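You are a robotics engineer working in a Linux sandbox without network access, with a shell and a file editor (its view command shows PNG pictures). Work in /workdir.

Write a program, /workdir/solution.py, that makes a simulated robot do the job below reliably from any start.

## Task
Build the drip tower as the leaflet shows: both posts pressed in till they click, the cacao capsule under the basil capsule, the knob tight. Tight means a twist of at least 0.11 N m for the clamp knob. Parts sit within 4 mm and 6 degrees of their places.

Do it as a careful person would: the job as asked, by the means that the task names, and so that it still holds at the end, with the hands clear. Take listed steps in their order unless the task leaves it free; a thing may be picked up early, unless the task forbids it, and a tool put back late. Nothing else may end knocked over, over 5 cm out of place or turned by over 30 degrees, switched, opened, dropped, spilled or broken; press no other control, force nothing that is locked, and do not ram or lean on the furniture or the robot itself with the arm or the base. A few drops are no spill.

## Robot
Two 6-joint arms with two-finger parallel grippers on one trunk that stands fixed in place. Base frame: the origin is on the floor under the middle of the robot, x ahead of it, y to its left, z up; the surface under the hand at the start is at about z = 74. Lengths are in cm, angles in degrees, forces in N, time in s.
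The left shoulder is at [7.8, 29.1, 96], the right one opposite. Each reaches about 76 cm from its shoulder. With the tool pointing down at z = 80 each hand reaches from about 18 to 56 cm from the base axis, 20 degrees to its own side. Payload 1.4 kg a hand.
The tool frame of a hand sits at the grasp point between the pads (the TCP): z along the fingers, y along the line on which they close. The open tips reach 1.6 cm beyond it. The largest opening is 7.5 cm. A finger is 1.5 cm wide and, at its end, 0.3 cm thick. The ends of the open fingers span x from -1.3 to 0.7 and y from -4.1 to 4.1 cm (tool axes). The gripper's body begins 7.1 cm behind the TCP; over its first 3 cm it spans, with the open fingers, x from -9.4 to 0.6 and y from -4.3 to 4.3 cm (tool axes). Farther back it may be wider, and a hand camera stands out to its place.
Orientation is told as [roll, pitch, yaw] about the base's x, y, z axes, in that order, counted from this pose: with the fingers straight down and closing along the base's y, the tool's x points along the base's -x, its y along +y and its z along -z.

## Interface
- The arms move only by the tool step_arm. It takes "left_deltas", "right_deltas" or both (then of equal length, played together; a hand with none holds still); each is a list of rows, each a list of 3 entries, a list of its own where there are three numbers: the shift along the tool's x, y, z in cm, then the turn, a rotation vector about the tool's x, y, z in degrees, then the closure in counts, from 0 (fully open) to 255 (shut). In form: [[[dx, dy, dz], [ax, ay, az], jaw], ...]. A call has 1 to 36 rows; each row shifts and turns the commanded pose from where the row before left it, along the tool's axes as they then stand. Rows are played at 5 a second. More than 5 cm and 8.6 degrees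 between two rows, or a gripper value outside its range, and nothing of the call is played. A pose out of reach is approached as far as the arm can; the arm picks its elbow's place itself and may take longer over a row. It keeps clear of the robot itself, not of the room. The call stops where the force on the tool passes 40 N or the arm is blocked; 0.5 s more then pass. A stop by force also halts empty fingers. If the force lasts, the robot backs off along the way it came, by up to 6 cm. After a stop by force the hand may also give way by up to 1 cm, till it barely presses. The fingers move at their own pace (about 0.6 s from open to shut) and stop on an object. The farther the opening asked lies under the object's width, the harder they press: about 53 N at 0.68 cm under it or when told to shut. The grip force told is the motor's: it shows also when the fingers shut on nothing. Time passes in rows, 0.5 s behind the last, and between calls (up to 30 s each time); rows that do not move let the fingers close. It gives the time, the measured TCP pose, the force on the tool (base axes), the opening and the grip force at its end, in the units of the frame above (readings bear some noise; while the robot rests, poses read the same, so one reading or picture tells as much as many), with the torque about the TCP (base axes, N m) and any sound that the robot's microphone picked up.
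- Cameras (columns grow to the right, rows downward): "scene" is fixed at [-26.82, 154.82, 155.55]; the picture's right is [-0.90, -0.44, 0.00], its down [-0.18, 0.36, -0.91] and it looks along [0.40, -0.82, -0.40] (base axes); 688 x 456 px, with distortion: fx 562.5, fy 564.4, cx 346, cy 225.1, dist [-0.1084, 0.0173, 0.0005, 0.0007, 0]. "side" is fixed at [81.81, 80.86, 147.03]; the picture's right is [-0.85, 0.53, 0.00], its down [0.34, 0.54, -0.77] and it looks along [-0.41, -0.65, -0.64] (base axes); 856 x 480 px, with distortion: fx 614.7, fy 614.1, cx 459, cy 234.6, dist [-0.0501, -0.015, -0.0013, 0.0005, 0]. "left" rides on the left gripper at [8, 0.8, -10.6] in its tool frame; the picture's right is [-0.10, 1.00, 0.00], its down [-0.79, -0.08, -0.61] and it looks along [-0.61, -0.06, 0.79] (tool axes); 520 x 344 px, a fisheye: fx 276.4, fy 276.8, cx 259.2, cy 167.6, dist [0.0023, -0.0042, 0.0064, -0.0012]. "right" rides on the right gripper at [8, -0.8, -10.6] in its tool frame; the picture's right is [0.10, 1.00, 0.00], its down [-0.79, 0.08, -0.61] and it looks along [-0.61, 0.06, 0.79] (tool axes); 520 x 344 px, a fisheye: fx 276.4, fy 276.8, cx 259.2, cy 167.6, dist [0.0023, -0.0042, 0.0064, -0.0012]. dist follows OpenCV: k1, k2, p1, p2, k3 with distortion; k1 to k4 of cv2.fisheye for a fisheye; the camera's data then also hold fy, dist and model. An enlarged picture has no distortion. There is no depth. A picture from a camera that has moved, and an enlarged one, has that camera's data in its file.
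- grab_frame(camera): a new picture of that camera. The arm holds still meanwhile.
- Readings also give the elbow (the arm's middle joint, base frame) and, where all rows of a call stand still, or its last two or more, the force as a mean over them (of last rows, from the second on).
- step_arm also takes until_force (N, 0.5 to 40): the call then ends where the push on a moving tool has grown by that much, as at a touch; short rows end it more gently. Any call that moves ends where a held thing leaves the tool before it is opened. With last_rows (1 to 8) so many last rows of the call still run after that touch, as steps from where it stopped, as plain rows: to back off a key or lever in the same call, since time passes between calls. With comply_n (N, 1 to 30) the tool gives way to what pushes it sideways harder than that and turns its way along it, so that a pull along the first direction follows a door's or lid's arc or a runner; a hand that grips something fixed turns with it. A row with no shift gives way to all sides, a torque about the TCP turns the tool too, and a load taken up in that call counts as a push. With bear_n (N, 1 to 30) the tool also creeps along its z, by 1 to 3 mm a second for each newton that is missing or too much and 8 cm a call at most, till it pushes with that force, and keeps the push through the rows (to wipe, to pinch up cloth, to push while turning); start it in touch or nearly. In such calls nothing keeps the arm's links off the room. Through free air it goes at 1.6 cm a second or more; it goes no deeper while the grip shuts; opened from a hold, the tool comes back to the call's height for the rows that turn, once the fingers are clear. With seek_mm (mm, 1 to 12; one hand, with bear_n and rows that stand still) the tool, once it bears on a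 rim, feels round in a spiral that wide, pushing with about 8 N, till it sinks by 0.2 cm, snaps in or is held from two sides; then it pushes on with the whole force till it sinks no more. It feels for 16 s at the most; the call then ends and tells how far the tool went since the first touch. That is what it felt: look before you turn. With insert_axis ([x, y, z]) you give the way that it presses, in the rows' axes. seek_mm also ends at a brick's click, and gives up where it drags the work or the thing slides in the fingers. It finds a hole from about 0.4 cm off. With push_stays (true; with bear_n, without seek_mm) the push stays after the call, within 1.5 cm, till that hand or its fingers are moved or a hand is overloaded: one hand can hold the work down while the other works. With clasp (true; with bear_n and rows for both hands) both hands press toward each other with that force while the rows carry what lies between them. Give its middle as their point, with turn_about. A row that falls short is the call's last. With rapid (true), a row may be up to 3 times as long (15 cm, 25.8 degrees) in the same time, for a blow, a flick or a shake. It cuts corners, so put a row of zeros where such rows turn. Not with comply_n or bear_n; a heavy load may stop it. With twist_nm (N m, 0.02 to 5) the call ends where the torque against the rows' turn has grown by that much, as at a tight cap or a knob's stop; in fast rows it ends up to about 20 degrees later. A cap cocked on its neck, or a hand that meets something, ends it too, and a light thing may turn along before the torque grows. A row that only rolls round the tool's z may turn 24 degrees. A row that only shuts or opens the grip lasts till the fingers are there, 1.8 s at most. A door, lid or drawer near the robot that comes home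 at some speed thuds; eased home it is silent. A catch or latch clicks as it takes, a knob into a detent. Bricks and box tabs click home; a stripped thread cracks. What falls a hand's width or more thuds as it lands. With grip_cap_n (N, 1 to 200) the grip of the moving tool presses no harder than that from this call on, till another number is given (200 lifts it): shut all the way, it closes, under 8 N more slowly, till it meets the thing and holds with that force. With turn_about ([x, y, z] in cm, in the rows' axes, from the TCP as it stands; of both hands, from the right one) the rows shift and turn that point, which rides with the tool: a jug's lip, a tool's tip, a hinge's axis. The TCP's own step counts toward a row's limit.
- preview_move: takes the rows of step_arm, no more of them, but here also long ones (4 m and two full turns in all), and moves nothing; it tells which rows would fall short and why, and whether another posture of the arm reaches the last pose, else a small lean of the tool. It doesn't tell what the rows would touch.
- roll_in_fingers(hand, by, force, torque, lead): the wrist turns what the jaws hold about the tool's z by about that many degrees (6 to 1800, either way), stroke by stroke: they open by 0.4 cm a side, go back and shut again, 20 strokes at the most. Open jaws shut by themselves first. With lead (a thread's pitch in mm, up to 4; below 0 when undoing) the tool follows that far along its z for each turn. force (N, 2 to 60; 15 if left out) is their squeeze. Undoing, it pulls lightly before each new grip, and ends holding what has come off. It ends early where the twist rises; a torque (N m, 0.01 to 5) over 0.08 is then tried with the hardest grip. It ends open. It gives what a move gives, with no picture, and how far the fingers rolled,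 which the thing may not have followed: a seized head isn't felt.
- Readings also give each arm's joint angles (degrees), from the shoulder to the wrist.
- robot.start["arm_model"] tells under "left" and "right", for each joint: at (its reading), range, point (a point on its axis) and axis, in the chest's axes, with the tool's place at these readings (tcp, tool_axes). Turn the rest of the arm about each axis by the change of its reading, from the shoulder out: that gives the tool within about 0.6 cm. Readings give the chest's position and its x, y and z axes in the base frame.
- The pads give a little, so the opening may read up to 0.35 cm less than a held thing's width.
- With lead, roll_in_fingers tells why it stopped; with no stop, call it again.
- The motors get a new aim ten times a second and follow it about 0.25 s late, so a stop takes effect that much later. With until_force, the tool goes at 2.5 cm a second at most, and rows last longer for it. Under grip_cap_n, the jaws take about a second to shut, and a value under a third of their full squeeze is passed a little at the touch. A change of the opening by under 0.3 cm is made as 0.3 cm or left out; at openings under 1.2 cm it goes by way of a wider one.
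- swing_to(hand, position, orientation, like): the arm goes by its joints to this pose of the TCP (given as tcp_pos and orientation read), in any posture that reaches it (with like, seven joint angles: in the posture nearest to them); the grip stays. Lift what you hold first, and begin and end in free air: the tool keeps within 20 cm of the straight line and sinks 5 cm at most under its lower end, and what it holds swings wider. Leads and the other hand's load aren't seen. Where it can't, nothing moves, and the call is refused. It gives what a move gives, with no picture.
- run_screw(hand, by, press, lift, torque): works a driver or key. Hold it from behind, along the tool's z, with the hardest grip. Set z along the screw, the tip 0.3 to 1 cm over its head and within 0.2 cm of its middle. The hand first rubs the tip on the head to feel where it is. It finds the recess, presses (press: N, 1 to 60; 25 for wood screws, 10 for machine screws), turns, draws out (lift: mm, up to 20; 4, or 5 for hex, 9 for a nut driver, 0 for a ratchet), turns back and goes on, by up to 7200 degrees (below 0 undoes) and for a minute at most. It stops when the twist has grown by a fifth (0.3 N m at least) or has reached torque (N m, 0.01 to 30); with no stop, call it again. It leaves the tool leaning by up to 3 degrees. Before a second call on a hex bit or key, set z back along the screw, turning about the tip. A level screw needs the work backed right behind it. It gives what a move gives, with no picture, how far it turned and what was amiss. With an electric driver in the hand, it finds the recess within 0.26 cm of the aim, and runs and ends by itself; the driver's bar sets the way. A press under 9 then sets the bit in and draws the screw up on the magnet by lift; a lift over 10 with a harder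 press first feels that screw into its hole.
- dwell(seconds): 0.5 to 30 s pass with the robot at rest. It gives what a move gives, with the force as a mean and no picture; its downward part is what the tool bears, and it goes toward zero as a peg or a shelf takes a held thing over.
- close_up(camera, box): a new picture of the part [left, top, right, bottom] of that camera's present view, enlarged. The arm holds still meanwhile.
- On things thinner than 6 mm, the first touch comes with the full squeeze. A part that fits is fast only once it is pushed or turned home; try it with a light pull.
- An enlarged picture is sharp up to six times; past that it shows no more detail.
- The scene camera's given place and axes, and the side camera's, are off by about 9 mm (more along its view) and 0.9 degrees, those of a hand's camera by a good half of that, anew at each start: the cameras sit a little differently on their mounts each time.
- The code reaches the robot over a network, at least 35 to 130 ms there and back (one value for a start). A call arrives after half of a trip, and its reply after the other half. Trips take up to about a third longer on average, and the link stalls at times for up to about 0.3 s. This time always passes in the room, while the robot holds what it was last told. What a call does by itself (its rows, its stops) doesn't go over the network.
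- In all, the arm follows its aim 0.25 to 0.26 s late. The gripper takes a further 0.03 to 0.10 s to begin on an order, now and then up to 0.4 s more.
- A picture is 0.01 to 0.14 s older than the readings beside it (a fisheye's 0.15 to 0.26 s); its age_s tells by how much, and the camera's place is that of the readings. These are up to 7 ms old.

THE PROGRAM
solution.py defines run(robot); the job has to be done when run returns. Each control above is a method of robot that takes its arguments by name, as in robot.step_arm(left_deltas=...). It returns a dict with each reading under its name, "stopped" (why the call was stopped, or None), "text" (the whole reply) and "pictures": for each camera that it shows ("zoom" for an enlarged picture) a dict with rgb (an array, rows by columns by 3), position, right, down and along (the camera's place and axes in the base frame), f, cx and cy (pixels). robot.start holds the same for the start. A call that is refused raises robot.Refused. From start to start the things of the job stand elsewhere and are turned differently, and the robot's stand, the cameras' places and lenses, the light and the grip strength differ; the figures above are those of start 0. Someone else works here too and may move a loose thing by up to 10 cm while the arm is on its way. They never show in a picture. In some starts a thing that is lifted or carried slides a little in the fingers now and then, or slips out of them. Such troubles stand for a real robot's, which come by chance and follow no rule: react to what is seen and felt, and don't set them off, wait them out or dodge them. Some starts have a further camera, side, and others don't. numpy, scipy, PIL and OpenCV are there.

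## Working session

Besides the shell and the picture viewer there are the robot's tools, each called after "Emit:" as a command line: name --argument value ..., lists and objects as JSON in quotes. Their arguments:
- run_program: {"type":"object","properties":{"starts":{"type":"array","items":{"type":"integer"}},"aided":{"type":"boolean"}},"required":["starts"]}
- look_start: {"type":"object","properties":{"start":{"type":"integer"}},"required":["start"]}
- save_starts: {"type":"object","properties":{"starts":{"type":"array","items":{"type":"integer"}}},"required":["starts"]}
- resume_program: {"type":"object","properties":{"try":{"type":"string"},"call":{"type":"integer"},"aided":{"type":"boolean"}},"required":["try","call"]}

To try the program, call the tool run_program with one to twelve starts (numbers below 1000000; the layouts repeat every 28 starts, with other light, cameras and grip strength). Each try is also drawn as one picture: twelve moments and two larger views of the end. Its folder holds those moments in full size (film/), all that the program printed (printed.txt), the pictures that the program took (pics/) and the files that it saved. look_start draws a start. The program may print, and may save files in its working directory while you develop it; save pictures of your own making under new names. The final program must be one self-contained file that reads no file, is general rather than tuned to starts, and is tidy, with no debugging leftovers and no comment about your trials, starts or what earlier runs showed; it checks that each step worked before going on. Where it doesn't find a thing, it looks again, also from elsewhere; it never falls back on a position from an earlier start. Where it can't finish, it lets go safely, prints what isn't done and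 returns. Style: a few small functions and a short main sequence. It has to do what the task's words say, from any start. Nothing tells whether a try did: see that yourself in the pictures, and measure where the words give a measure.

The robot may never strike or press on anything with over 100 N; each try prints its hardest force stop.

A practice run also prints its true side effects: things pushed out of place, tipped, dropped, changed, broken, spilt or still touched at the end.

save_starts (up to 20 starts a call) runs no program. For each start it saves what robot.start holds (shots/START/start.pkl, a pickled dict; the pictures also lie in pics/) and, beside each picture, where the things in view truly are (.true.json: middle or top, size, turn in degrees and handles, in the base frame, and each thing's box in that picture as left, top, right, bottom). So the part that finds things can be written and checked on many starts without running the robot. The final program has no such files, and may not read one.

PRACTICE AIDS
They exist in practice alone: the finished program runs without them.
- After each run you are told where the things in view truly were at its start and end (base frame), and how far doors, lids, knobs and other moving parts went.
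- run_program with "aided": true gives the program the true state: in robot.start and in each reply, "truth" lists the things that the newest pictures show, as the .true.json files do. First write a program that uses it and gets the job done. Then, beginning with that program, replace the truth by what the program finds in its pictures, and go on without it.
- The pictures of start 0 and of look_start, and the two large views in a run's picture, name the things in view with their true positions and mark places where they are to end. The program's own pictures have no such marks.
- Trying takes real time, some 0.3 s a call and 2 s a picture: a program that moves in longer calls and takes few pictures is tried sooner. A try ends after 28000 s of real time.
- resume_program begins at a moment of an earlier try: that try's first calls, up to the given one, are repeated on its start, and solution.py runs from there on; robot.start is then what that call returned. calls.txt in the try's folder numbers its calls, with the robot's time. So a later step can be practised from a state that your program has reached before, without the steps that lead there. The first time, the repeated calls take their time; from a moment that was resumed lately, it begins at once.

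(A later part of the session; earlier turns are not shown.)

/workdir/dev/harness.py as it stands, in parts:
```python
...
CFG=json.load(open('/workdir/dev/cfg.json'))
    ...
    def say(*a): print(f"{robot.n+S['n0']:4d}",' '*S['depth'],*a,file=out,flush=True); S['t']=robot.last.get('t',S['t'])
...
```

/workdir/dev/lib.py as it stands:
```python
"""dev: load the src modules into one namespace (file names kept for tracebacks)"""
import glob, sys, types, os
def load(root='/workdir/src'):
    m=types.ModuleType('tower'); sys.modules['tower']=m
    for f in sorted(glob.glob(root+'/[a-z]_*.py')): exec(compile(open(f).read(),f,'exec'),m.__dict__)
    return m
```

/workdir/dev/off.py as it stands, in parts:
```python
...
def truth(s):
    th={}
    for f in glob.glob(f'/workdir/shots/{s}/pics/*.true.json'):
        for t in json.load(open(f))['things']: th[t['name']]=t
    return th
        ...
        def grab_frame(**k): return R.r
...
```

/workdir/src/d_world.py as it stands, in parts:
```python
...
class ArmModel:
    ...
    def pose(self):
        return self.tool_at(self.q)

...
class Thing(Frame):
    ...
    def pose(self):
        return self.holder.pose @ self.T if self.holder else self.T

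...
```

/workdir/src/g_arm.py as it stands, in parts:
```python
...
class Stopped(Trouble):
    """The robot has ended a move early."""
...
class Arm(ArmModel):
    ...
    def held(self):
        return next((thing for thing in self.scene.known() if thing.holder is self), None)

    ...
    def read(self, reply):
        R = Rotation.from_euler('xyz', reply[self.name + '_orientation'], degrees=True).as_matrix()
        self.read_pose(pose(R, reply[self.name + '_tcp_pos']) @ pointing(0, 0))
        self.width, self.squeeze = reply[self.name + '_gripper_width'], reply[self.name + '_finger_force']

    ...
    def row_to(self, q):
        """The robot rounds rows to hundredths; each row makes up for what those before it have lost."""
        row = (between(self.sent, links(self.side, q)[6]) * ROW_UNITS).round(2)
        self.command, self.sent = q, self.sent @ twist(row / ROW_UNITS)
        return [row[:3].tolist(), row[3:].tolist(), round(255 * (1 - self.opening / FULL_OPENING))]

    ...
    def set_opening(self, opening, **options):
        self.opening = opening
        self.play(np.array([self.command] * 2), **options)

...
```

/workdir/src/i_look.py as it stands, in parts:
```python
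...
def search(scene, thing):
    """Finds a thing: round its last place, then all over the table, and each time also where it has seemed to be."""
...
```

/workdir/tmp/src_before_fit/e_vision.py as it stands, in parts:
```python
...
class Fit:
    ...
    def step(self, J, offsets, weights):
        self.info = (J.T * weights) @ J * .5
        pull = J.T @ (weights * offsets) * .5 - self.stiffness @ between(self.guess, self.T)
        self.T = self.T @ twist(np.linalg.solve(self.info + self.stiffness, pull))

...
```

View /workdir/runs/029_start30/film.png

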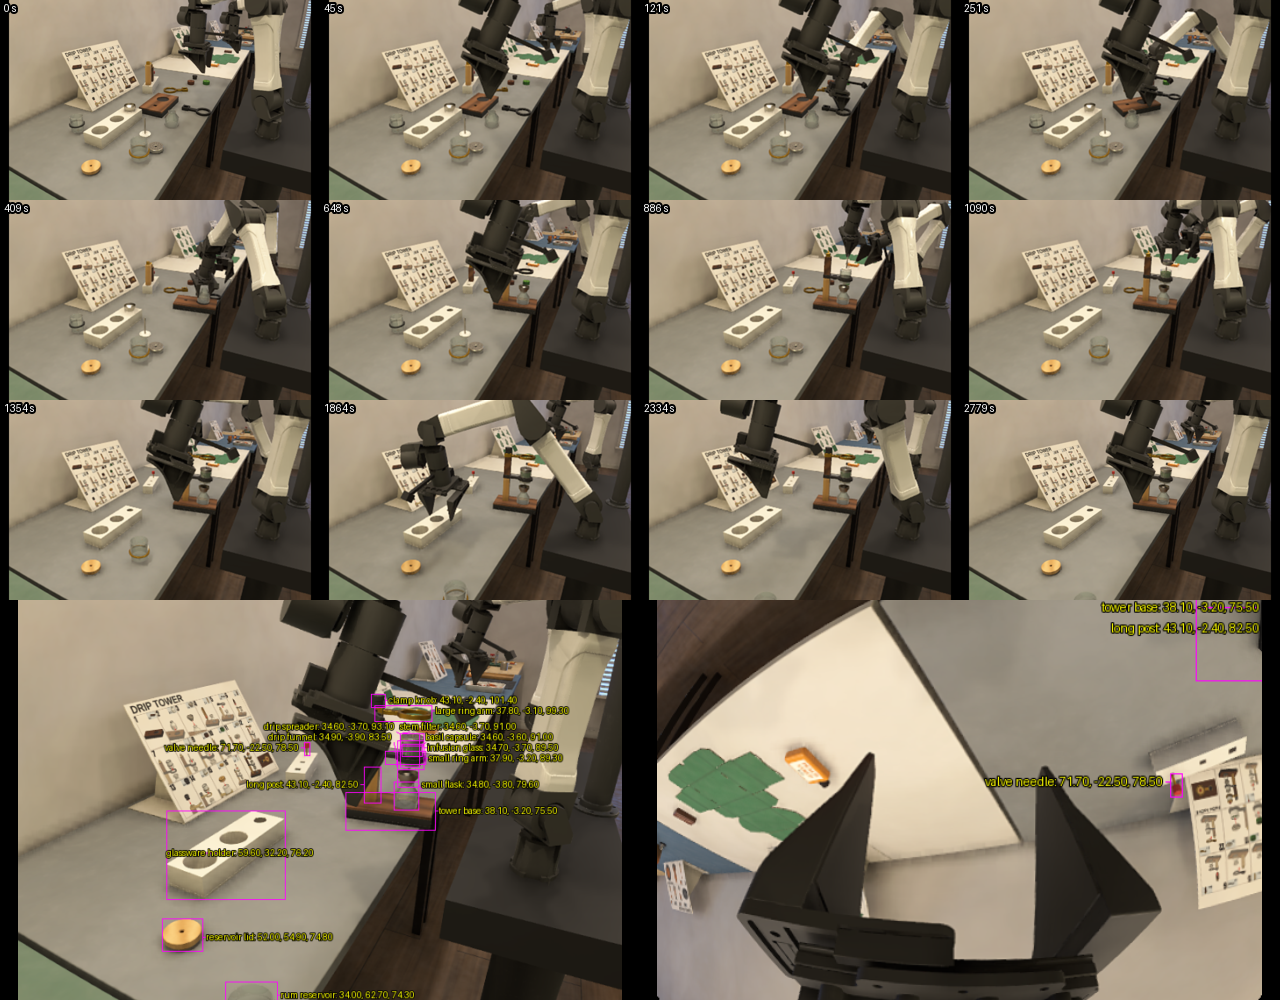

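```bash
cd /workdir/runs; for d in 02[1-9]_*; do if [ -f $d/log.txt ]; then grep -E "^ *[0-9]+ " $d/log.txt | awk -v d=$d '/ take /{t=$0} /left the tool/ && /!! Stopped/{ if ($1!=last) {print d, $1, "|", t, "|", $7; last=$1} }' | sed -E 's/ +/ /g' | cut -c1-140; fi; done; cat ../dev/x_drop.py; cat ../dev/harness.py
```

```text
022_start11 160 | 121 take drip spreader left tilt15 cost1.1 | 4
022_start11 198 | 121 take drip spreader left tilt15 cost1.1 | 3
022_start11 220 | 121 take drip spreader left tilt15 cost1.1 | 1
022_start11 240 | 121 take drip spreader left tilt15 cost1.1 | 3
022_start11 272 | 121 take drip spreader left tilt15 cost1.1 | 1
022_start11 291 | 121 take drip spreader left tilt15 cost1.1 | 1
022_start11 305 | 121 take drip spreader left tilt15 cost1.1 | 7
022_start11 335 | 121 take drip spreader left tilt15 cost1.1 | 2
022_start11 372 | 121 take drip spreader left tilt15 cost1.1 | 4
023_start33 999 | 988 take large ring arm right tilt40 cost3.6 | 4
025_start20 198 | 183 take small flask left tilt20 cost1.0 | 7
025_start20 604 | 589 take infusion glass left tilt35 cost1.9 | 6
025_start21 145 | 94 take large ring arm left tilt15 cost1.9 | 15
025_start21 206 | 94 take large ring arm left tilt15 cost1.9 | 9
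026_start38 161 | 94 take small flask left tilt15 cost1.1 | 13
026_start38 185 | 94 take small flask left tilt15 cost1.1 | 19
026_start38 206 | 94 take small flask left tilt15 cost1.1 | 4
026_start38 223 | 94 take small flask left tilt15 cost1.1 | 4
026_start38 240 | 94 take small flask left tilt15 cost1.1 | 4
026_start38 257 | 94 take small flask left tilt15 cost1.1 | 4
026_start38 273 | 94 take small flask left tilt15 cost1.1 | 8
026_start38 289 | 94 take small flask left tilt15 cost1.1 | 7
026_start38 305 | 94 take small flask left tilt15 cost1.1 | 7
026_start38 322 | 94 take small flask left tilt15 cost1.1 | 5
026_start38 339 | 94 take small flask left tilt15 cost1.1 | 6
026_start38 355 | 94 take small flask left tilt15 cost1.1 | 10
026_start38 371 | 94 take small flask left tilt15 cost1.1 | 12
026_start38 388 | 94 take small flask left tilt15 cost1.1 | 5
026_start38 404 | 94 take small flask left tilt15 cost1.1 | 6
026_start38 420 | 94 take small flask left tilt15 cost1.1 | 8
026_start38 437 | 94 take small flask left tilt15 cost1.1 | 5
026_start38 453 | 94 take small flask left tilt15 cost1.1 | 7
026_start38 469 | 94 take small flask left tilt15 cost1.1 | 7
026_start38 485 | 94 take small flask left tilt15 cost1.1 | 9
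026_start38 501 | 94 take small flask left tilt15 cost1.1 | 7
026_start38 517 | 94 take small flask left tilt15 cost1.1 | 7
026_start38 534 | 94 take small flask left tilt15 cost1.1 | 2
026_start38 551 | 94 take small flask left tilt15 cost1.1 | 5
026_start38 567 | 94 take small flask left tilt15 cost1.1 | 7
026_start38 583 | 94 take small flask left tilt15 cost1.1 | 7
026_start38 599 | 94 take small flask left tilt15 cost1.1 | 10
026_start38 615 | 94 take small flask left tilt15 cost1.1 | 6
026_start38 631 | 94 take small flask left tilt15 cost1.1 | 7
026_start38 648 | 94 take small flask left tilt15 cost1.1 | 5
026_start38 664 | 94 take small flask left tilt15 cost1.1 | 7
026_start38 681 | 94 take small flask left tilt15 cost1.1 | 4
026_start38 697 | 94 take small flask left tilt15 cost1.1 | 7
026_start38 713 | 94 take small flask left tilt15 cost1.1 | 6
026_start38 729 | 94 take small flask left tilt15 cost1.1 | 7
026_start38 745 | 94 take small flask left tilt15 cost1.1 | 7
026_start38 761 | 94 take small flask left tilt15 cost1.1 | 6
026_start38 777 | 94 take small flask left tilt15 cost1.1 | 7
026_start46 328 | 317 take small ring arm right tilt15 cost4.2 | 4
026_start63 222 | 172 take stem filter right tilt35 cost2.1 | 18
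026_start63 262 | 172 take stem filter right tilt35 cost2.1 | 17
026_start63 1148 | 1133 take rum reservoir left tilt30 cost2.2 | 5
028_start39 198 | 148 take drip spreader left tilt15 cost1.3 | 13
028_start39 455 | 441 take small ring arm right tilt20 cost1.6 | 5
028_start39 726 | 712 take cacao capsule right tilt20 cost2.3 | 8
028_start39 863 | 849 take drip spreader left tilt25 cost1.7 | 7
028_start66 1042 | 1027 take rum reservoir left tilt30 cost2.0 | 5
029_start119 241 | 149 take stem filter left tilt20 cost1.0 | 11
029_start119 270 | 149 take stem filter left tilt20 cost1.0 | 11
029_start119 497 | 482 take small ring arm left tilt25 cost2.5 | 7
029_start30 941 | 925 take rum reservoir left tilt30 cost2.0 | 6
029_start67 171 | 120 take small ring arm right tilt10 cost2.5 | 33
029_start75 686 | 670 take large ring arm right tilt30 cost4.8 | 4
import os
say=m.say; say('cwd',os.getcwd())
explore(sc)
def tru(name):
    robot.grab_frame(camera='scene'); t=robot.truth.get(name); say('truth',robot.last.get('t'),t['centre'],t['tilt'],t['foot_top_z']); return t
def tp(t): return shift(*t['centre'][:2],t['foot_top_z'][0])@turn(Z,t['yaw'])
G=tp(tru(BASE))@inv(sc[BASE].T)
def follow(th):
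    t=tru(th.name); c=apply(inv(G),np.array(t['centre'])); th.put(shift(*c)@shift(z=-th.shape.bounds[0][2]),spread(.3,.2,3,0)); return t
for name in (RESERVOIR,GLASS):
  try:
    th=sc[name]; g=ways_to_take(sc,th,GRIPS[name][1],sc.furniture([th]))[0]; arm=g.arm
    take(th,g); arm.slide(shift(z=1.5)@arm.pose)
    th.put(th.pose,np.zeros(6)); arm.set_opening(7.5); arm.slide(shift(z=8)@arm.pose,2)
    for i in range(5): t=follow(th); arm.rest(4)
    if t['foot_top_z'][0]>73.5: say('not sunk'); continue
    follow(th); g=ways_to_take(sc,th,GRIPS[name][1][-1:],sc.furniture([th]))[0]; arm=g.arm
    arm.opening=7.5; arm.travel(th.pose@g.T@shift(z=-STAND_OFF))
    for back in (2.5,1,0):
        follow(th); look(arm,th.middle,6,[th]); say('est',apply(G,th.middle),lean(th.pose)); arm.aim(shift(*th.middle)@shift(z=-th.shape.bounds[0][2])@g.T@shift(z=-back),1)
    arm.set_opening(0,grip_cap_n=20); say('gripped',arm.width,arm.squeeze,robot.last[arm.name+'_wrist_force']); tru(name)
    arm.set_opening(0,grip_cap_n=40); say('gripped',arm.width,arm.squeeze,robot.last[arm.name+'_wrist_force']); tru(name)
    T=arm.pose
    for up in np.arange(.7,8,.7):
        arm.slide(shift(z=up)@T,.4); say(f'up {up:.1f}',arm.pose[:3,3]-T[:3,3],arm.width,robot.last[arm.name+'_wrist_force']); t=tru(name)
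        if t['foot_top_z'][0]>75: break
    th.put(th.pose,np.zeros(6),holder=arm); 
    arm.slide(shift(z=-(t['foot_top_z'][0]-74.1))@arm.pose,.4); let_go(arm,arm.width); tru(name); arm.rest(5); tru(name); arm.park()
  except Exception as e:
    say('ERR',repr(e)); tru(name)
    for a in sc.arms:
        with suppress(Trouble):
            a.set_opening(7.5); a.slide(shift(z=8)@a.pose,2)
    th.put(th.pose,np.zeros(6))
"""dev: runs the src program with a trace and checkpoints"""
import os; os.environ['OMP_NUM_THREADS']=os.environ['OPENBLAS_NUM_THREADS']='1'
import resource,sys,glob,pickle,time,traceback,json,shutil,re,numpy as np
import lib,rec
np.set_printoptions(precision=2,suppress=True,linewidth=220,legacy='1.25')
CFG=json.load(open('/workdir/dev/cfg.json'))
def save(sc,path):
    R=sc.arms[0].robot
    for a in sc.arms: a.robot=None
    pickle.dump(sc,open(path,'wb'))
    for a in sc.arms: a.robot=R
def restore(m,path,robot):
    sc=pickle.load(open(path,'rb'))
    for a in sc.arms: a.robot=robot
    for t in sc.things.values(): t.shape=m.SHAPES[t.name]; t.__dict__.setdefault('origin',None); t.__dict__.setdefault('hunch',(0,None))
    for a in sc.arms: a.__dict__.setdefault('sent',m.links(a.side,a.command)[6])
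    for k,v in dict(tried=[],clicked=False,lost=None).items(): sc.__dict__.setdefault(k,v)
    return sc
def instrument(m,robot,S,out,checkpoints=True):
    def say(*a): print(f"{robot.n+S['n0']:4d}",' '*S['depth'],*a,file=out,flush=True); S['t']=robot.last.get('t',S['t'])
    m.say=say
    def short(x):
        if isinstance(x,(m.Thing,m.Arm,m.Step)): return x.name
        if isinstance(x,m.Grasp): return f'{x.arm.name} tilt{180-m.lean(x.T):.0f} cost{x.cost:.1f}'
        if isinstance(x,float): return f'{x:.2f}'
        return ''
    def trace(owner,name,after=None,before=None,quiet=False):
        if not hasattr(owner,name): return
        f=getattr(owner,name)
        def w(*a,**k):
            if before: before(*a)
            if not quiet: say(name,*filter(None,map(short,a)))
            S['depth']+=1
            try: r=f(*a,**k)
            except m.Trouble as e:
                if not getattr(e,'told',0): say('!!',type(e).__name__,e); e.told=1
                raise
            finally: S['depth']-=1
            try:
                if after: after(r,*a,**(k if name=='slide' else {}))
            except Exception as e: say('trace error',name,repr(e))
            return r
        setattr(owner,name,w)
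    def ck(sc,*a):
        if not any(x.held for x in sc.arms) and S['depth']==0:
            if 't' not in robot.last: sc.arms[0].rest(.5)
            if checkpoints: save(sc,f"ck_{robot.n+S['n0']}_{robot.last['t']:.1f}.pkl")
    def true(th):
        t=robot.truth.get(th.name)
        return f"true {t['centre']} yaw{t['yaw']} tilt{t['tilt']} z{t['foot_top_z']}" if t and CFG.get('truth') else ''
    def on_look(r,arm,p,rad,first=(),*x): say(' look',arm.name,*[f'{t.name.split()[-1][:4]}:{f.score:.2f}/{f.count}' for t,f in r.items() if f.count>=10 or t in first])
    def on_play(r,arm,*a):
        r=robot.last; extra=[l for l in r['text'].split('\n') if not re.match(r'(t:|left|right|chest|stops so far)',l)]
        if extra: say(' TEXT',extra)
    def on_slide(r,arm,T,step=1,load=0):
        r=robot.last
        if np.any(load): say(' push',m.between(arm.pose,T)*[1,1,1,57,57,57],'F',r[arm.name+'_wrist_force'],'w',arm.width,f'z {arm.pose[2,3]:.2f}',(f'foot {arm.held.pose[:3,3]} lean {m.lean(arm.held.pose):.1f}' if arm.held else ''))
    def on_seated(r,sc,st,*a):
        th=sc[st.name]; d=m.inv(m.seat(sc,st))@th.pose; say(' seated',th.name,r,d[:3,3],f'lean {m.lean(d):.1f} yaw {m.heading(d):.1f} z {th.pose[2,3]:.2f}',true(th))
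    def on_learn(r,sc,*a): say('missing',[(t.name,round(t.hunch[0],2),t.hunch[0] and t.hunch[1][:3,3].round()) for t in sc.things.values() if not t.known],'leaning',[(t.name,round(m.lean(t.T))) for t in sc.known() if m.lean(t.T)>4])
    trace(m,'advance',before=ck)
    for n in('search','set_aside','put_down','put_back','clear_hands','insert','let_go','line_up','pull_nearer','survey_all','search_round'): trace(m,n)
    for n in('press_home','screw_tight'): trace(m,n,after=on_seated)
    trace(m,'swing',after=lambda r,a,k,s,e,*x:x and say(f' swing {s:.0f}->{r[0]:.0f} {r[1]}',m.between(k.pose@m.turn(2,r[0]),a.pose@m.inv(m.KNOB_HOLD))*[1,1,1,57,57,57],robot.last[a.name+'_moment'],true(k)),quiet=True)
    trace(m,'search_views',after=on_learn,quiet=True)
    trace(m,'take',after=lambda r,th,g:say(' held',f'w {g.arm.width} f {g.arm.squeeze}',m.between(m.inv(g.T),th.T)*[1,1,1,57,57,57]))
    trace(m,'drag',after=lambda r,b,h,w:say(' base',b.pose[:2,3],f'{m.heading(b.pose):.0f}','wanted',w[-1],true(b)))
    trace(m,'lower',after=lambda r,a,P,*x:say(f' lowered to {r:.2f}',(a.held.pose-P)[:2,3],true(a.held)),quiet=True)
    trace(m.Arm,'wiggle',after=lambda r,a,*x:say(f' wiggle -> z {a.pose[2,3]:.2f}',a.held.pose[:3,3]),quiet=True)
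    trace(m.Arm,'drop_to',before=lambda a,T,tip:S.update(d=m.apply(T,tip)-m.apply(a.pose,tip),k=robot.n),after=lambda r,a,T,tip:say(' drop',S['d'],'x',robot.n-S['k'],'->',m.apply(T,tip)-m.apply(a.pose,tip)),quiet=True)
    trace(m,'look',after=on_look,quiet=True); trace(m,'shows_at_seat',after=on_seated,quiet=True); trace(m,'learn_scene',after=on_learn,quiet=True)
    looks=open(S.get('looks','looks.pkl'),'wb')
    def on_watch(r,sc,arm,p,things,tries=0):
        if p is S.get('snap'):
            back=m.inv(arm.camera); pickle.dump(dict(n=robot.n+S['n0'],i=robot.n,arm=arm.name,poses={t.name:back@t.pose for t in sc.known()},held={t.name for t in sc.known() if t.holder},
                arms=[(a is arm,a.width,back@a.pose,back@a.frames(a.q)[1:4]) for a in sc.arms],fits={t.name:(f.score,f.count) for t,f in r.items()}),looks); looks.flush()
    trace(m.Arm,'snap',after=lambda r,*a:S.update(snap=r.picture),quiet=True); trace(m,'look',after=lambda r,arm,*a:on_watch(r,arm.scene,arm,S['snap'],0),quiet=True)
    trace(m.Arm,'play',after=on_play,quiet=True); trace(m.Arm,'slide',after=on_slide,quiet=True); trace(m.Arm,'push',after=lambda r,a,T,load,*x:on_slide(r,a,T,1,load),quiet=True)
def begin(m,robot,S):
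    if not robot.start['t']:
        sc=m.Scene(); [m.Arm(robot,sc,n) for n in('left','right')]; return sc
    dt=lambda f:abs(float(f.split('_')[-1][:-4])-robot.start['t'])
    for f in sorted([f for f in sorted(glob.glob("/workdir/runs/*/ck_*.pkl"),reverse=True) if dt(f)<10],key=lambda f:round(dt(f))):
        sc=restore(m,f,robot); q=[a.q for a in sc.arms]
        for a in sc.arms: a.read(robot.start)
        if np.abs(np.subtract(q,[a.q for a in sc.arms])).max()<1: S['n0']=int(os.path.basename(f).split('_')[1]); return sc
    raise SystemExit('no checkpoint')
def job(m,sc):
    try:
        if not sc[m.BASE].known: m.explore(sc)
        m.build(sc)
    finally: m.withdraw(sc)
def run(robot):
    shutil.copytree('/workdir/src','src',dirs_exist_ok=True); m=lib.load(os.path.abspath('src')); robot=rec.Recorder(robot); S=dict(depth=0,n0=0,t=0); t0=time.time()
    sc=begin(m,robot,S); instrument(m,robot,S,open('log.txt','w'))
    if CFG.get('stop'): m.LEAFLET[:]=m.LEAFLET[:CFG['stop']]
    try:
        if CFG.get('extra'): exec(open('/workdir/dev/'+CFG['extra']).read(),{**m.__dict__,'sc':sc,'robot':robot,'m':m})
        else: job(m,sc)
        print('finished')
    except Exception as e: m.say(traceback.format_exc()); print('ended:',repr(e))
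    print(len(sc.built),'built; calls',robot.n,f'wall {time.time()-t0:.0f} cpu {time.process_time():.0f} MB {resource.getrusage(0).ru_maxrss//1000}'); save(sc,'end.pkl')
```

```bash
cd /workdir/src; cat h_find.py
```

```text
# ---------------------------------------------------------------- finding the things

SURVEY = [  # swing from the shoulder (outward), distance from it, height, the tool's turn beyond the swing, its tilt
    (28, 26, 96, 10, -4), (-5, 23, 94, -25, -10), (-45, 28, 96, 15, -3), (-48, 40, 100, 25, 8), (-30, 47, 100, -15, 18),
    (-22, 36, 101, 0, 14), (-8, 46, 99, 22, 15), (8, 36, 100, -15, 12), (20, 44, 100, -5, 16)]
UPPER_HALVES = (30, 0, 280, 230), (240, 0, 490, 230)
WHOLE_TABLE = (16, -64), (88, 72)
USUAL_SCORE = {FLASK: .76, GLASS: .82, RESERVOIR: .8, LID: .88, SPREADER: .9, KNOB: .9}
BROWN, GREEN, GOLD = ((.15, -1), (2, 2)), ((-2, .3), (-.1, 2)), ((-1, .3), (2, 2))  # ranges of tint beyond the table's
TINTS = {  # a ring on the part, a tint, and the least and the greatest share of the ring that has it
    CACAO: (ring(1.3, 2.1), BROWN, .2, 1), BASIL: (ring(1.3, 2.1), GREEN, .2, 1),
    RESERVOIR: (ring(3.1, 3.2), GOLD, .2, 1), GLASS: (ring(2.85, 3.7), GOLD, 0, .25)}


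class TopView:
    """What several views show of level planes over a region of the table, with the known things left out."""
    CELL, BORDER = .2, 120

    def __init__(self, views, region, known=()):
        self.origin = np.array(region[0], float)
        self.cells = (np.subtract(region[1], region[0]) / self.CELL / 8).astype(int) * 8
        self.sources, self.fields = [], {}
        for view in views:
            masks = [view.picture.mask(thing.shape.solids, inv(view.camera) @ thing.pose) for thing in known]
            self.sources.append((view.picture, view.camera, np.min([view.free] + masks, 0)))

    def place(self, row, column):
        return self.origin + self.CELL * np.array([row, column])

    def planes(self, height):
        """For each view, the plane at this height as an image (rows along x), and how much each cell counts."""
        grid = np.moveaxis(np.mgrid[3.5:self.cells[0]:8, 3.5:self.cells[1]:8], 0, -1) * self.CELL + self.origin
        points = np.dstack([grid, np.full(grid.shape[:2], TABLE + height)])
        for picture, camera, free in self.sources:
            seen = apply(inv(camera), points)
            maps = np.dstack([picture.pixels(seen), 1 / (1 + (norm(seen, axis=2) / 40) ** 6)]).astype(np.float32)
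            u, v, weight = cv2.split(cv2.resize(maps, tuple(self.cells[::-1])))
            yield cv2.remap(picture.smooth, u, v, cv2.INTER_LINEAR), weight * cv2.remap(free, u, v, cv2.INTER_NEAREST)

    def field(self, height):
        """The two layers of the views' mean edge field in the plane at this height, with an empty border."""
        if height not in self.fields:
            total, weights = 0, .05
            for image, weight in self.planes(height):
                total, weights = total + edge_field(image) * weight[..., None], weights + weight
            field = cv2.GaussianBlur(total / weights[..., None], (0, 0), .8)
            self.fields[height] = [np.pad(layer, self.BORDER) for layer in cv2.split(field)]
        return self.fields[height]

    def candidates(self, shape, count):
        """The poses on the table at which an upright shape's level edges show best."""
        level = np.abs(shape.directions[:, Z]) < .01
        yaws, stride = (np.arange(0, 360, 5), 2) if shape.symmetry < 4 else ([0], 1)
        points, directions, scores = shape.points[level][::stride], shape.directions[level][::stride], []
        for yaw in yaws:
            spots, tangents, score = apply(turn(Z, yaw), points), apply(turn(Z, yaw), directions), 0
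            starts = np.round(spots[:, :2] / self.CELL).astype(int) + self.BORDER
            for (i, j), z, (a, b) in zip(starts, spots[:, Z], doubled(tangents)):
                window = np.s_[i:i + self.cells[0]:stride, j:j + self.cells[1]:stride]
                score = score + a * self.field(round(z * 4) / 4)[0][window] - b * self.field(round(z * 4) / 4)[1][window]
            scores.append(score)
        which = np.argmax(scores, 0)
        return [shift(*self.place(stride * i, stride * j), TABLE) @ turn(Z, yaws[which[i, j]])
                for i, j in peaks(np.max(scores, 0), 11, count)]

    def busy_spots(self, count):
        """The places with the most edges, not counting long straight lines."""
        total, weights = 0, .05
        for image, weight in self.planes(2):
            field = edge_field(image, 3) * weight[..., None]
            lines = norm(cv2.GaussianBlur(field, (0, 0), 30), axis=2)
            total = total + cv2.GaussianBlur(norm(field, axis=2), (0, 0), 10) - 2 * lines
            weights = weights + cv2.blur(weight, (31, 31))
        return [self.place(i, j) for i, j in peaks(total / weights, 31, count)]


def peaks(image, size, count):
    rows, columns = np.nonzero(image == cv2.dilate(image, np.ones((size, size), np.uint8)))
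    order = np.argsort(-image[rows, columns])[:count]
    return zip(rows[order], columns[order])


def survey(arm, stray):
    """Views of the arm's side of the table: from each free place a whole picture and two enlarged ones."""
    views = []
    for swing, distance, height, extra, tilt in SURVEY + stray * arm.random.uniform(-1, 1, np.shape(SURVEY)) * [12, 4, 3, 15, 6]:
        place = shoulder(arm.side) @ turn(Z, swing * arm.side) @ shift(distance, 0, height - 96)
        T = place @ pointing(extra * arm.side, tilt)
        if joint_room(arm.joints_for(T)) > 3 and arm.room(arm.joints_for(T), arm.scene.obstacles(arm)) > 3:
            with suppress(Trouble):
                arm.travel(T)
                views += [arm.snap(box) for box in (None, *UPPER_HALVES)]
    arm.park()
    return views


def survey_all(scene, stray=0):
    for arm in scene.arms:
        arm.opening = FULL_OPENING
        arm.park()
    return [view for arm in scene.arms for view in survey(arm, stray)]


def wood_patches(view):
    """Poses for the base where a view shows a red-brown patch of about its size."""
    top = TopView([view], WHOLE_TABLE)
    image, weight = next(top.planes(2.95))
    tint = np.log(image[..., 0] + 5) - np.log(image[..., 2] + 5)
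    for level in np.percentile(tint[weight > .1], 35) + [.2, .35, .5]:
        wood = cv2.morphologyEx(((tint > level) & (weight > .02)).astype(np.uint8), cv2.MORPH_OPEN, np.ones((13, 13)))
        for contour in cv2.findContours(wood, cv2.RETR_EXTERNAL, cv2.CHAIN_APPROX_SIMPLE)[0]:
            middle, sides, angle = cv2.minAreaRect(contour[..., ::-1].copy())
            short, long = np.sort(sides) * top.CELL
            if 8 < short < 16 and 14 < long < 27:
                for yaw in np.array([0, 180]) + angle + 90 * (sides[0] < sides[1]):
                    yield shift(*top.place(*middle), TABLE) @ turn(Z, yaw)


def find_base(scene, views):
    """Looks for the base with one arm that is not calibrated yet."""
    base, fits = scene[BASE], []
    for view in views:
        for T in wood_patches(view):
            with view:
                guess, prior = inv(view.arm.camera) @ T, np.diag(spread(1.2, 2, 4, 4) ** 2)
                fit = Fit(view.picture, base.shape, guess, prior, scene.screens(view.arm, [base]))
            if fit.score > .65 and fit.count > 100 and (not base.known or abs(wrap(heading(T) - heading(base.T))) < 45):
                fits.append((fit.score ** 3 * fit.count, fit, view, T))
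    if fits:
        _, fit, view, T = max(fits, key=lambda entry: entry[0])
        with view:
            if not base.known:
                base.put(T, spread(20, 0, 0, 30))
            scene.absorb(view.arm, base, fit)


def review(scene, views, things):
    """Corrects the estimate by the things in each of the views. Returns the things' mean score."""
    fits = []
    for view in views:
        with view:
            fits += scene.watch(view.arm, view.picture, things).values()
    return mean_score(fits)


def mean_score(fits):
    return sum(fit.score * fit.count for fit in fits) / (1 + sum(fit.count for fit in fits if fit.count >= 10))


def tints(picture, pixels):
    """How much more red than green, and green than blue, the pixels are."""
    return -np.diff(np.log(picture.sample(pixels[None])[0] + 8), axis=1)


def table_tint(views):
    points = np.moveaxis(np.mgrid[30:60:2, -45:55:2, TABLE:TABLE + 1], 0, -1).reshape(-1, 3)
    samples = []
    for view in views:
        pixels = view.picture.pixels(apply(inv(view.camera), points))
        samples.append(tints(view.picture, pixels)[view.picture.shows(pixels) & (pixels[:, Y] < 120)])
    return np.median(np.vstack(samples), 0)


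def right_colour(views, thing):
    if thing.name not in TINTS or (thing.name in CAPSULES and lean(thing.pose) > 45):
        return True
    patch, (low, high), least, most = TINTS[thing.name]
    points = apply(thing.pose, patch)
    tint = np.array([tints(v.picture, v.picture.pixels(apply(inv(v.camera), points))) - v.arm.grey for v in views])
    return least <= ((tint > low) & (tint < high)).all(2).mean() <= most


def best_views(views, shape, T, count):
    """The views that show a shape at T largest and with little of it behind the fingers."""
    worth = []
    for view in views:
        points = apply(inv(view.camera) @ T, shape.skin)
        pixels = view.picture.pixels(points)
        column, row = pixels[view.picture.shows(pixels)].astype(int).T
        worth.append((view.free[row, column].sum() / len(points)) ** 2 * view.picture.focal[0] ** .5 / norm(points[0]))
    return [views[i] for i in np.argsort(worth)[::-1][:count] if worth[i] > .25 * max(worth)]


def suppose(scene, thing, T):
    """Takes a thing to rest on the table at about T; a rack with the parts still missing. Returns them all."""
    thing.put(T, spread(.3, .02, .2, 3) if lean(T) < 3 else spread(.4, .15, 3, 6))
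    parts = [scene[name] for name in NESTS.get(thing.name, ()) if name in RACKED and not scene[name].known]
    for part in parts:
        part.put(T @ NESTS[thing.name][part.name], spread(.1, .05, 1, 2), like=thing)
    return [thing] + parts


def judge(scene, views, thing, T):
    """How well the views together bear out that the thing is at about T; 1 is as well as usual."""
    views, usual = best_views(views, thing.shape, T, 4), USUAL_SCORE.get(thing.name, .95)
    if not views or overlaps(scene, thing, T):
        return 0
    with scene.belief.trial():
        group = suppose(scene, thing, T)
        score = review(scene, views, group) / usual
        if score > .7:
            score = review(scene, views, group) / usual
        return score * right_colour(views, thing) - .1 * (lean(T) > 170)


def overlaps(scene, thing, T):
    others, middle = scene.known([thing]), apply(T, thing.shape.bounds[0])
    if scene.nests(thing, T):
        return False
    if any(norm((apply(other.pose, solid.middle) - middle)[:2]) < 2 for other in others for solid in other.shape.solids):
        return True
    return clearance(as_balls(apply(T, thing.shape.skin)), [(other.shape, other.pose) for other in others], False) < -.45


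def accept_best(scene, views, guesses, least):
    """Of guesses (thing and pose), takes the convincing ones, best first. The next best are kept as hunches."""
    scores = [judge(scene, views, thing, T) for thing, T in guesses]
    for i in np.argsort(scores)[::-1]:
        thing, T = guesses[i]
        if not thing.known and scores[i] > min(thing.hunch[0], least) and not overlaps(scene, thing, T):
            thing.hunch = scores[i], T
            if scores[i] > least:
                review(scene, best_views(views, thing.shape, T, 6), suppose(scene, thing, T))
                thing.hunch = 0, None


def resting_poses(shape):
    """The ways in which a shape can rest on the table, with its middle over the origin."""
    hull = ConvexHull(shape.skin[:, ::2])
    faces = norm(np.diff(hull.points[hull.simplices], axis=1)[:, 0], axis=1)
    leans = np.degrees(np.arctan2(hull.equations[:, 0], -hull.equations[:, 1]))[faces > 1.2].round()
    for T in turn(Y, np.unique(np.abs(np.r_[0, leans]))):
        T = shift(*-apply(T, shape.bounds[0])[:2], -apply(T, shape.skin)[:, Z].min()) @ T
        yield from turn(Z, np.arange(0, 360, 360 if abs(lean(T) - 90) > 85 and shape.symmetry > 4 else 15)) @ T


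def spot_guesses(scene, views, thing, spots):
    """The poses in which the thing fits best near the spots. The base and the racks don't fall over."""
    fits, poses = [], [T for T in resting_poses(thing.shape) if lean(T) < 1 or thing.name not in (BASE, *RACKS)]
    for spot in spots:
        for view in best_views(views, thing.shape, shift(*spot, TABLE), 1):
            with scene.belief.trial(), view:
                for T in poses:
                    thing.put(shift(*spot, TABLE) @ T, spread(1.2, .1, 2 * (lean(T) > 1), 7))
                    fit = scene.fit(view.arm, view.picture, thing)
                    fits.append((fit.score * (fit.count > 30) + .1 * (lean(T) < 1), view.arm.camera @ fit.T))
    return [(thing, T) for _, T in sorted(fits, key=lambda entry: -entry[0])[:12]]


def upright_guesses(top, things):
    return [(thing, T @ flip) for thing in things if not thing.known for T in top.candidates(thing.shape, 8)
            for flip in turn(Z, [0, 180][:1 + (thing.name == POST_RACK)])]


def find(scene, views, things, region):
    """Looks for the things in a region of the views: upright first, then fallen over."""
    whole = [view for view in views if view.picture.fisheye is not None]
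    for least in (.93, .87):
        accept_best(scene, views, upright_guesses(TopView(whole, region, scene.known()), things), least)
    for thing in things:
        if not thing.known:
            top = TopView(whole, region, scene.known())
            spots = top.busy_spots(int(top.cells.prod() ** .5 / 30))
            accept_best(scene, views, upright_guesses(top, [thing]) + spot_guesses(scene, views, thing, spots), .82)


def learn_scene(scene, views):
    """Calibrates both arms on the base, ties the frame of the room to it, and finds all other things."""
    for arm in scene.arms:
        own = [view for view in views if view.arm is arm and view.picture.fisheye is not None]
        for view in own[:2]:
            with view:
                scene.watch_fingers(arm, view.picture)
        find_base(scene, own)
        arm.grey = table_tint(own)
    if scene[BASE].known:
        review(scene, [view for view in views if view.picture.fisheye is not None] * 2, [scene[BASE]])
        scene.belief.update(lambda: (np.zeros(6), scene[BASE].slopes()), 1e-6 * np.eye(6))
        find(scene, views, [t for t in scene.things.values() if not t.known and t.name not in RACKED], WHOLE_TABLE)
        review(scene, views, scene.known())
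```

```bash
cd /workdir; grep -h cwd runs/027*/log.txt | head -2; cat dev/rec.py | head -50; cd dev; python - <<'E'
s=open('harness.py').read()
s=s.replace("def job(m,sc):","""def inject(m,names):
    ins,play,armed=m.insert,m.Arm.play,[]
    def insert(arm,step):
        if step.name in names: names.remove(step.name); armed.append(1)
        ins(arm,step)
    def dropping(arm,path,**k):
        if not armed: return play(arm,path,**k)
        armed.clear(); row_to,count=arm.row_to,[0]
        def row(q):
            count[0]+=1; arm.opening=0 if count[0]<5 else min(arm.width+2.5,7.5); return row_to(q)
        name=arm.held.name; arm.row_to=row; play(arm,path[:7]); del arm.row_to; m.say('DROPPED',name,arm.held.pose[:3,3]); arm.set_opening(0)
        arm.robot.grab_frame(camera='scene'); m.say('lies',arm.robot.truth.get(name) and [arm.robot.truth[name][k] for k in('centre','tilt','yaw')])
        raise m.Stopped('injected drop')
    m.insert,m.Arm.play=insert,dropping
def job(m,sc):""")
s=s.replace("    if CFG.get('stop')","    key=re.search(r'start(\\d+)',os.getcwd())\n    if key and key[1] in CFG.get('drop',{}): inject(m,[getattr(m,n) for n in CFG['drop'][key[1]]])\n    if CFG.get('stop')")
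open('harness.py','w').write(s)
E
```

```text
   0  cwd /workdir/runs/027_start27
   0  cwd /workdir/runs/027_start36
"""dev: recorder / replayer of robot replies"""
import pickle, cv2, numpy as np, time, os
def pack(r):
    r=dict(r)
    if r.get('pictures'): r['pictures']={k:{**p,'rgb':cv2.imencode('.png',p['rgb'],[cv2.IMWRITE_PNG_COMPRESSION,1])[1]} for k,p in r['pictures'].items()}
    return r
def unpack(r):
    r=dict(r)
    if r.get('pictures'): r['pictures']={k:{**p,'rgb':cv2.imdecode(p['rgb'],1)} for k,p in r['pictures'].items()}
    return r
class Recorder:
    def __init__(s,robot,path='calls.pkl'):
        s.robot,s.start,s.Refused,s.n,s.last=robot,robot.start,robot.Refused,0,robot.start; s.f=open(path,'wb'); pickle.dump(('start',{},pack(robot.start)),s.f); s.truth={}; s.note(robot.start)
    def note(s,r):
        for t in r.get('truth') or []: s.truth[t['name']]=t
    def __getattr__(s,name):
        if name.startswith('_'): raise AttributeError(name)
        def call(**kw):
            r=getattr(s.robot,name)(**kw); s.n+=1; s.last=r; s.note(r); pickle.dump((name,kw,pack(r)),s.f); s.f.flush(); return r
        return call
def calls(run):
    f=open(run+'/calls.pkl','rb'); out=[]
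    while True:
        try: out.append(pickle.load(f))
        except (EOFError,pickle.UnpicklingError): return out
class End(BaseException): pass
class Replay:
    class Refused(Exception): pass
    def __init__(s,run,n=0,stop=10**9):
        s.log=calls(run); s.start=s.last=unpack(s.log[0][2]); s.n=n; s.stop=min(stop,len(s.log)-1); s.truth={}; s.note(s.start)
    note=Recorder.note
    def __getattr__(s,name):
        if name.startswith('_'): raise AttributeError(name)
        def call(**kw):
            if s.n>=s.stop: raise End('end')
            s.n+=1; k,a,r=s.log[s.n]
            if k!=name: raise End(f'diverged at {s.n}: {k} recorded, {name} asked')
            s.last=unpack(r); s.note(r); return s.last
        return call
```

```bash
cd /workdir; cat > dev/cfg.json <<'E'
{"truth":1,"drop":{"3":["FUNNEL","SHORT_POST","LID"],"5":["LONG_POST","FILTER","KNOB"],"6":["FLASK","BASIL","NEEDLE"],"8":["FUNNEL","FILTER","NEEDLE"],"13":["LONG_POST","KNOB","LID"],"15":["SHORT_POST","BASIL","NEEDLE"],"16":["LONG_POST","CACAO","SPREADER","NEEDLE"],"17":["FUNNEL","SHORT_POST","KNOB"],"18":["FLASK","FILTER","KNOB","LID"]}}
E
python -c "
import sys; sys.path.insert(0,'/workdir/dev'); import harness; print('ok')"; rm -rf runs/00* runs/01[0-9]*/pics
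```

```text
ok
```

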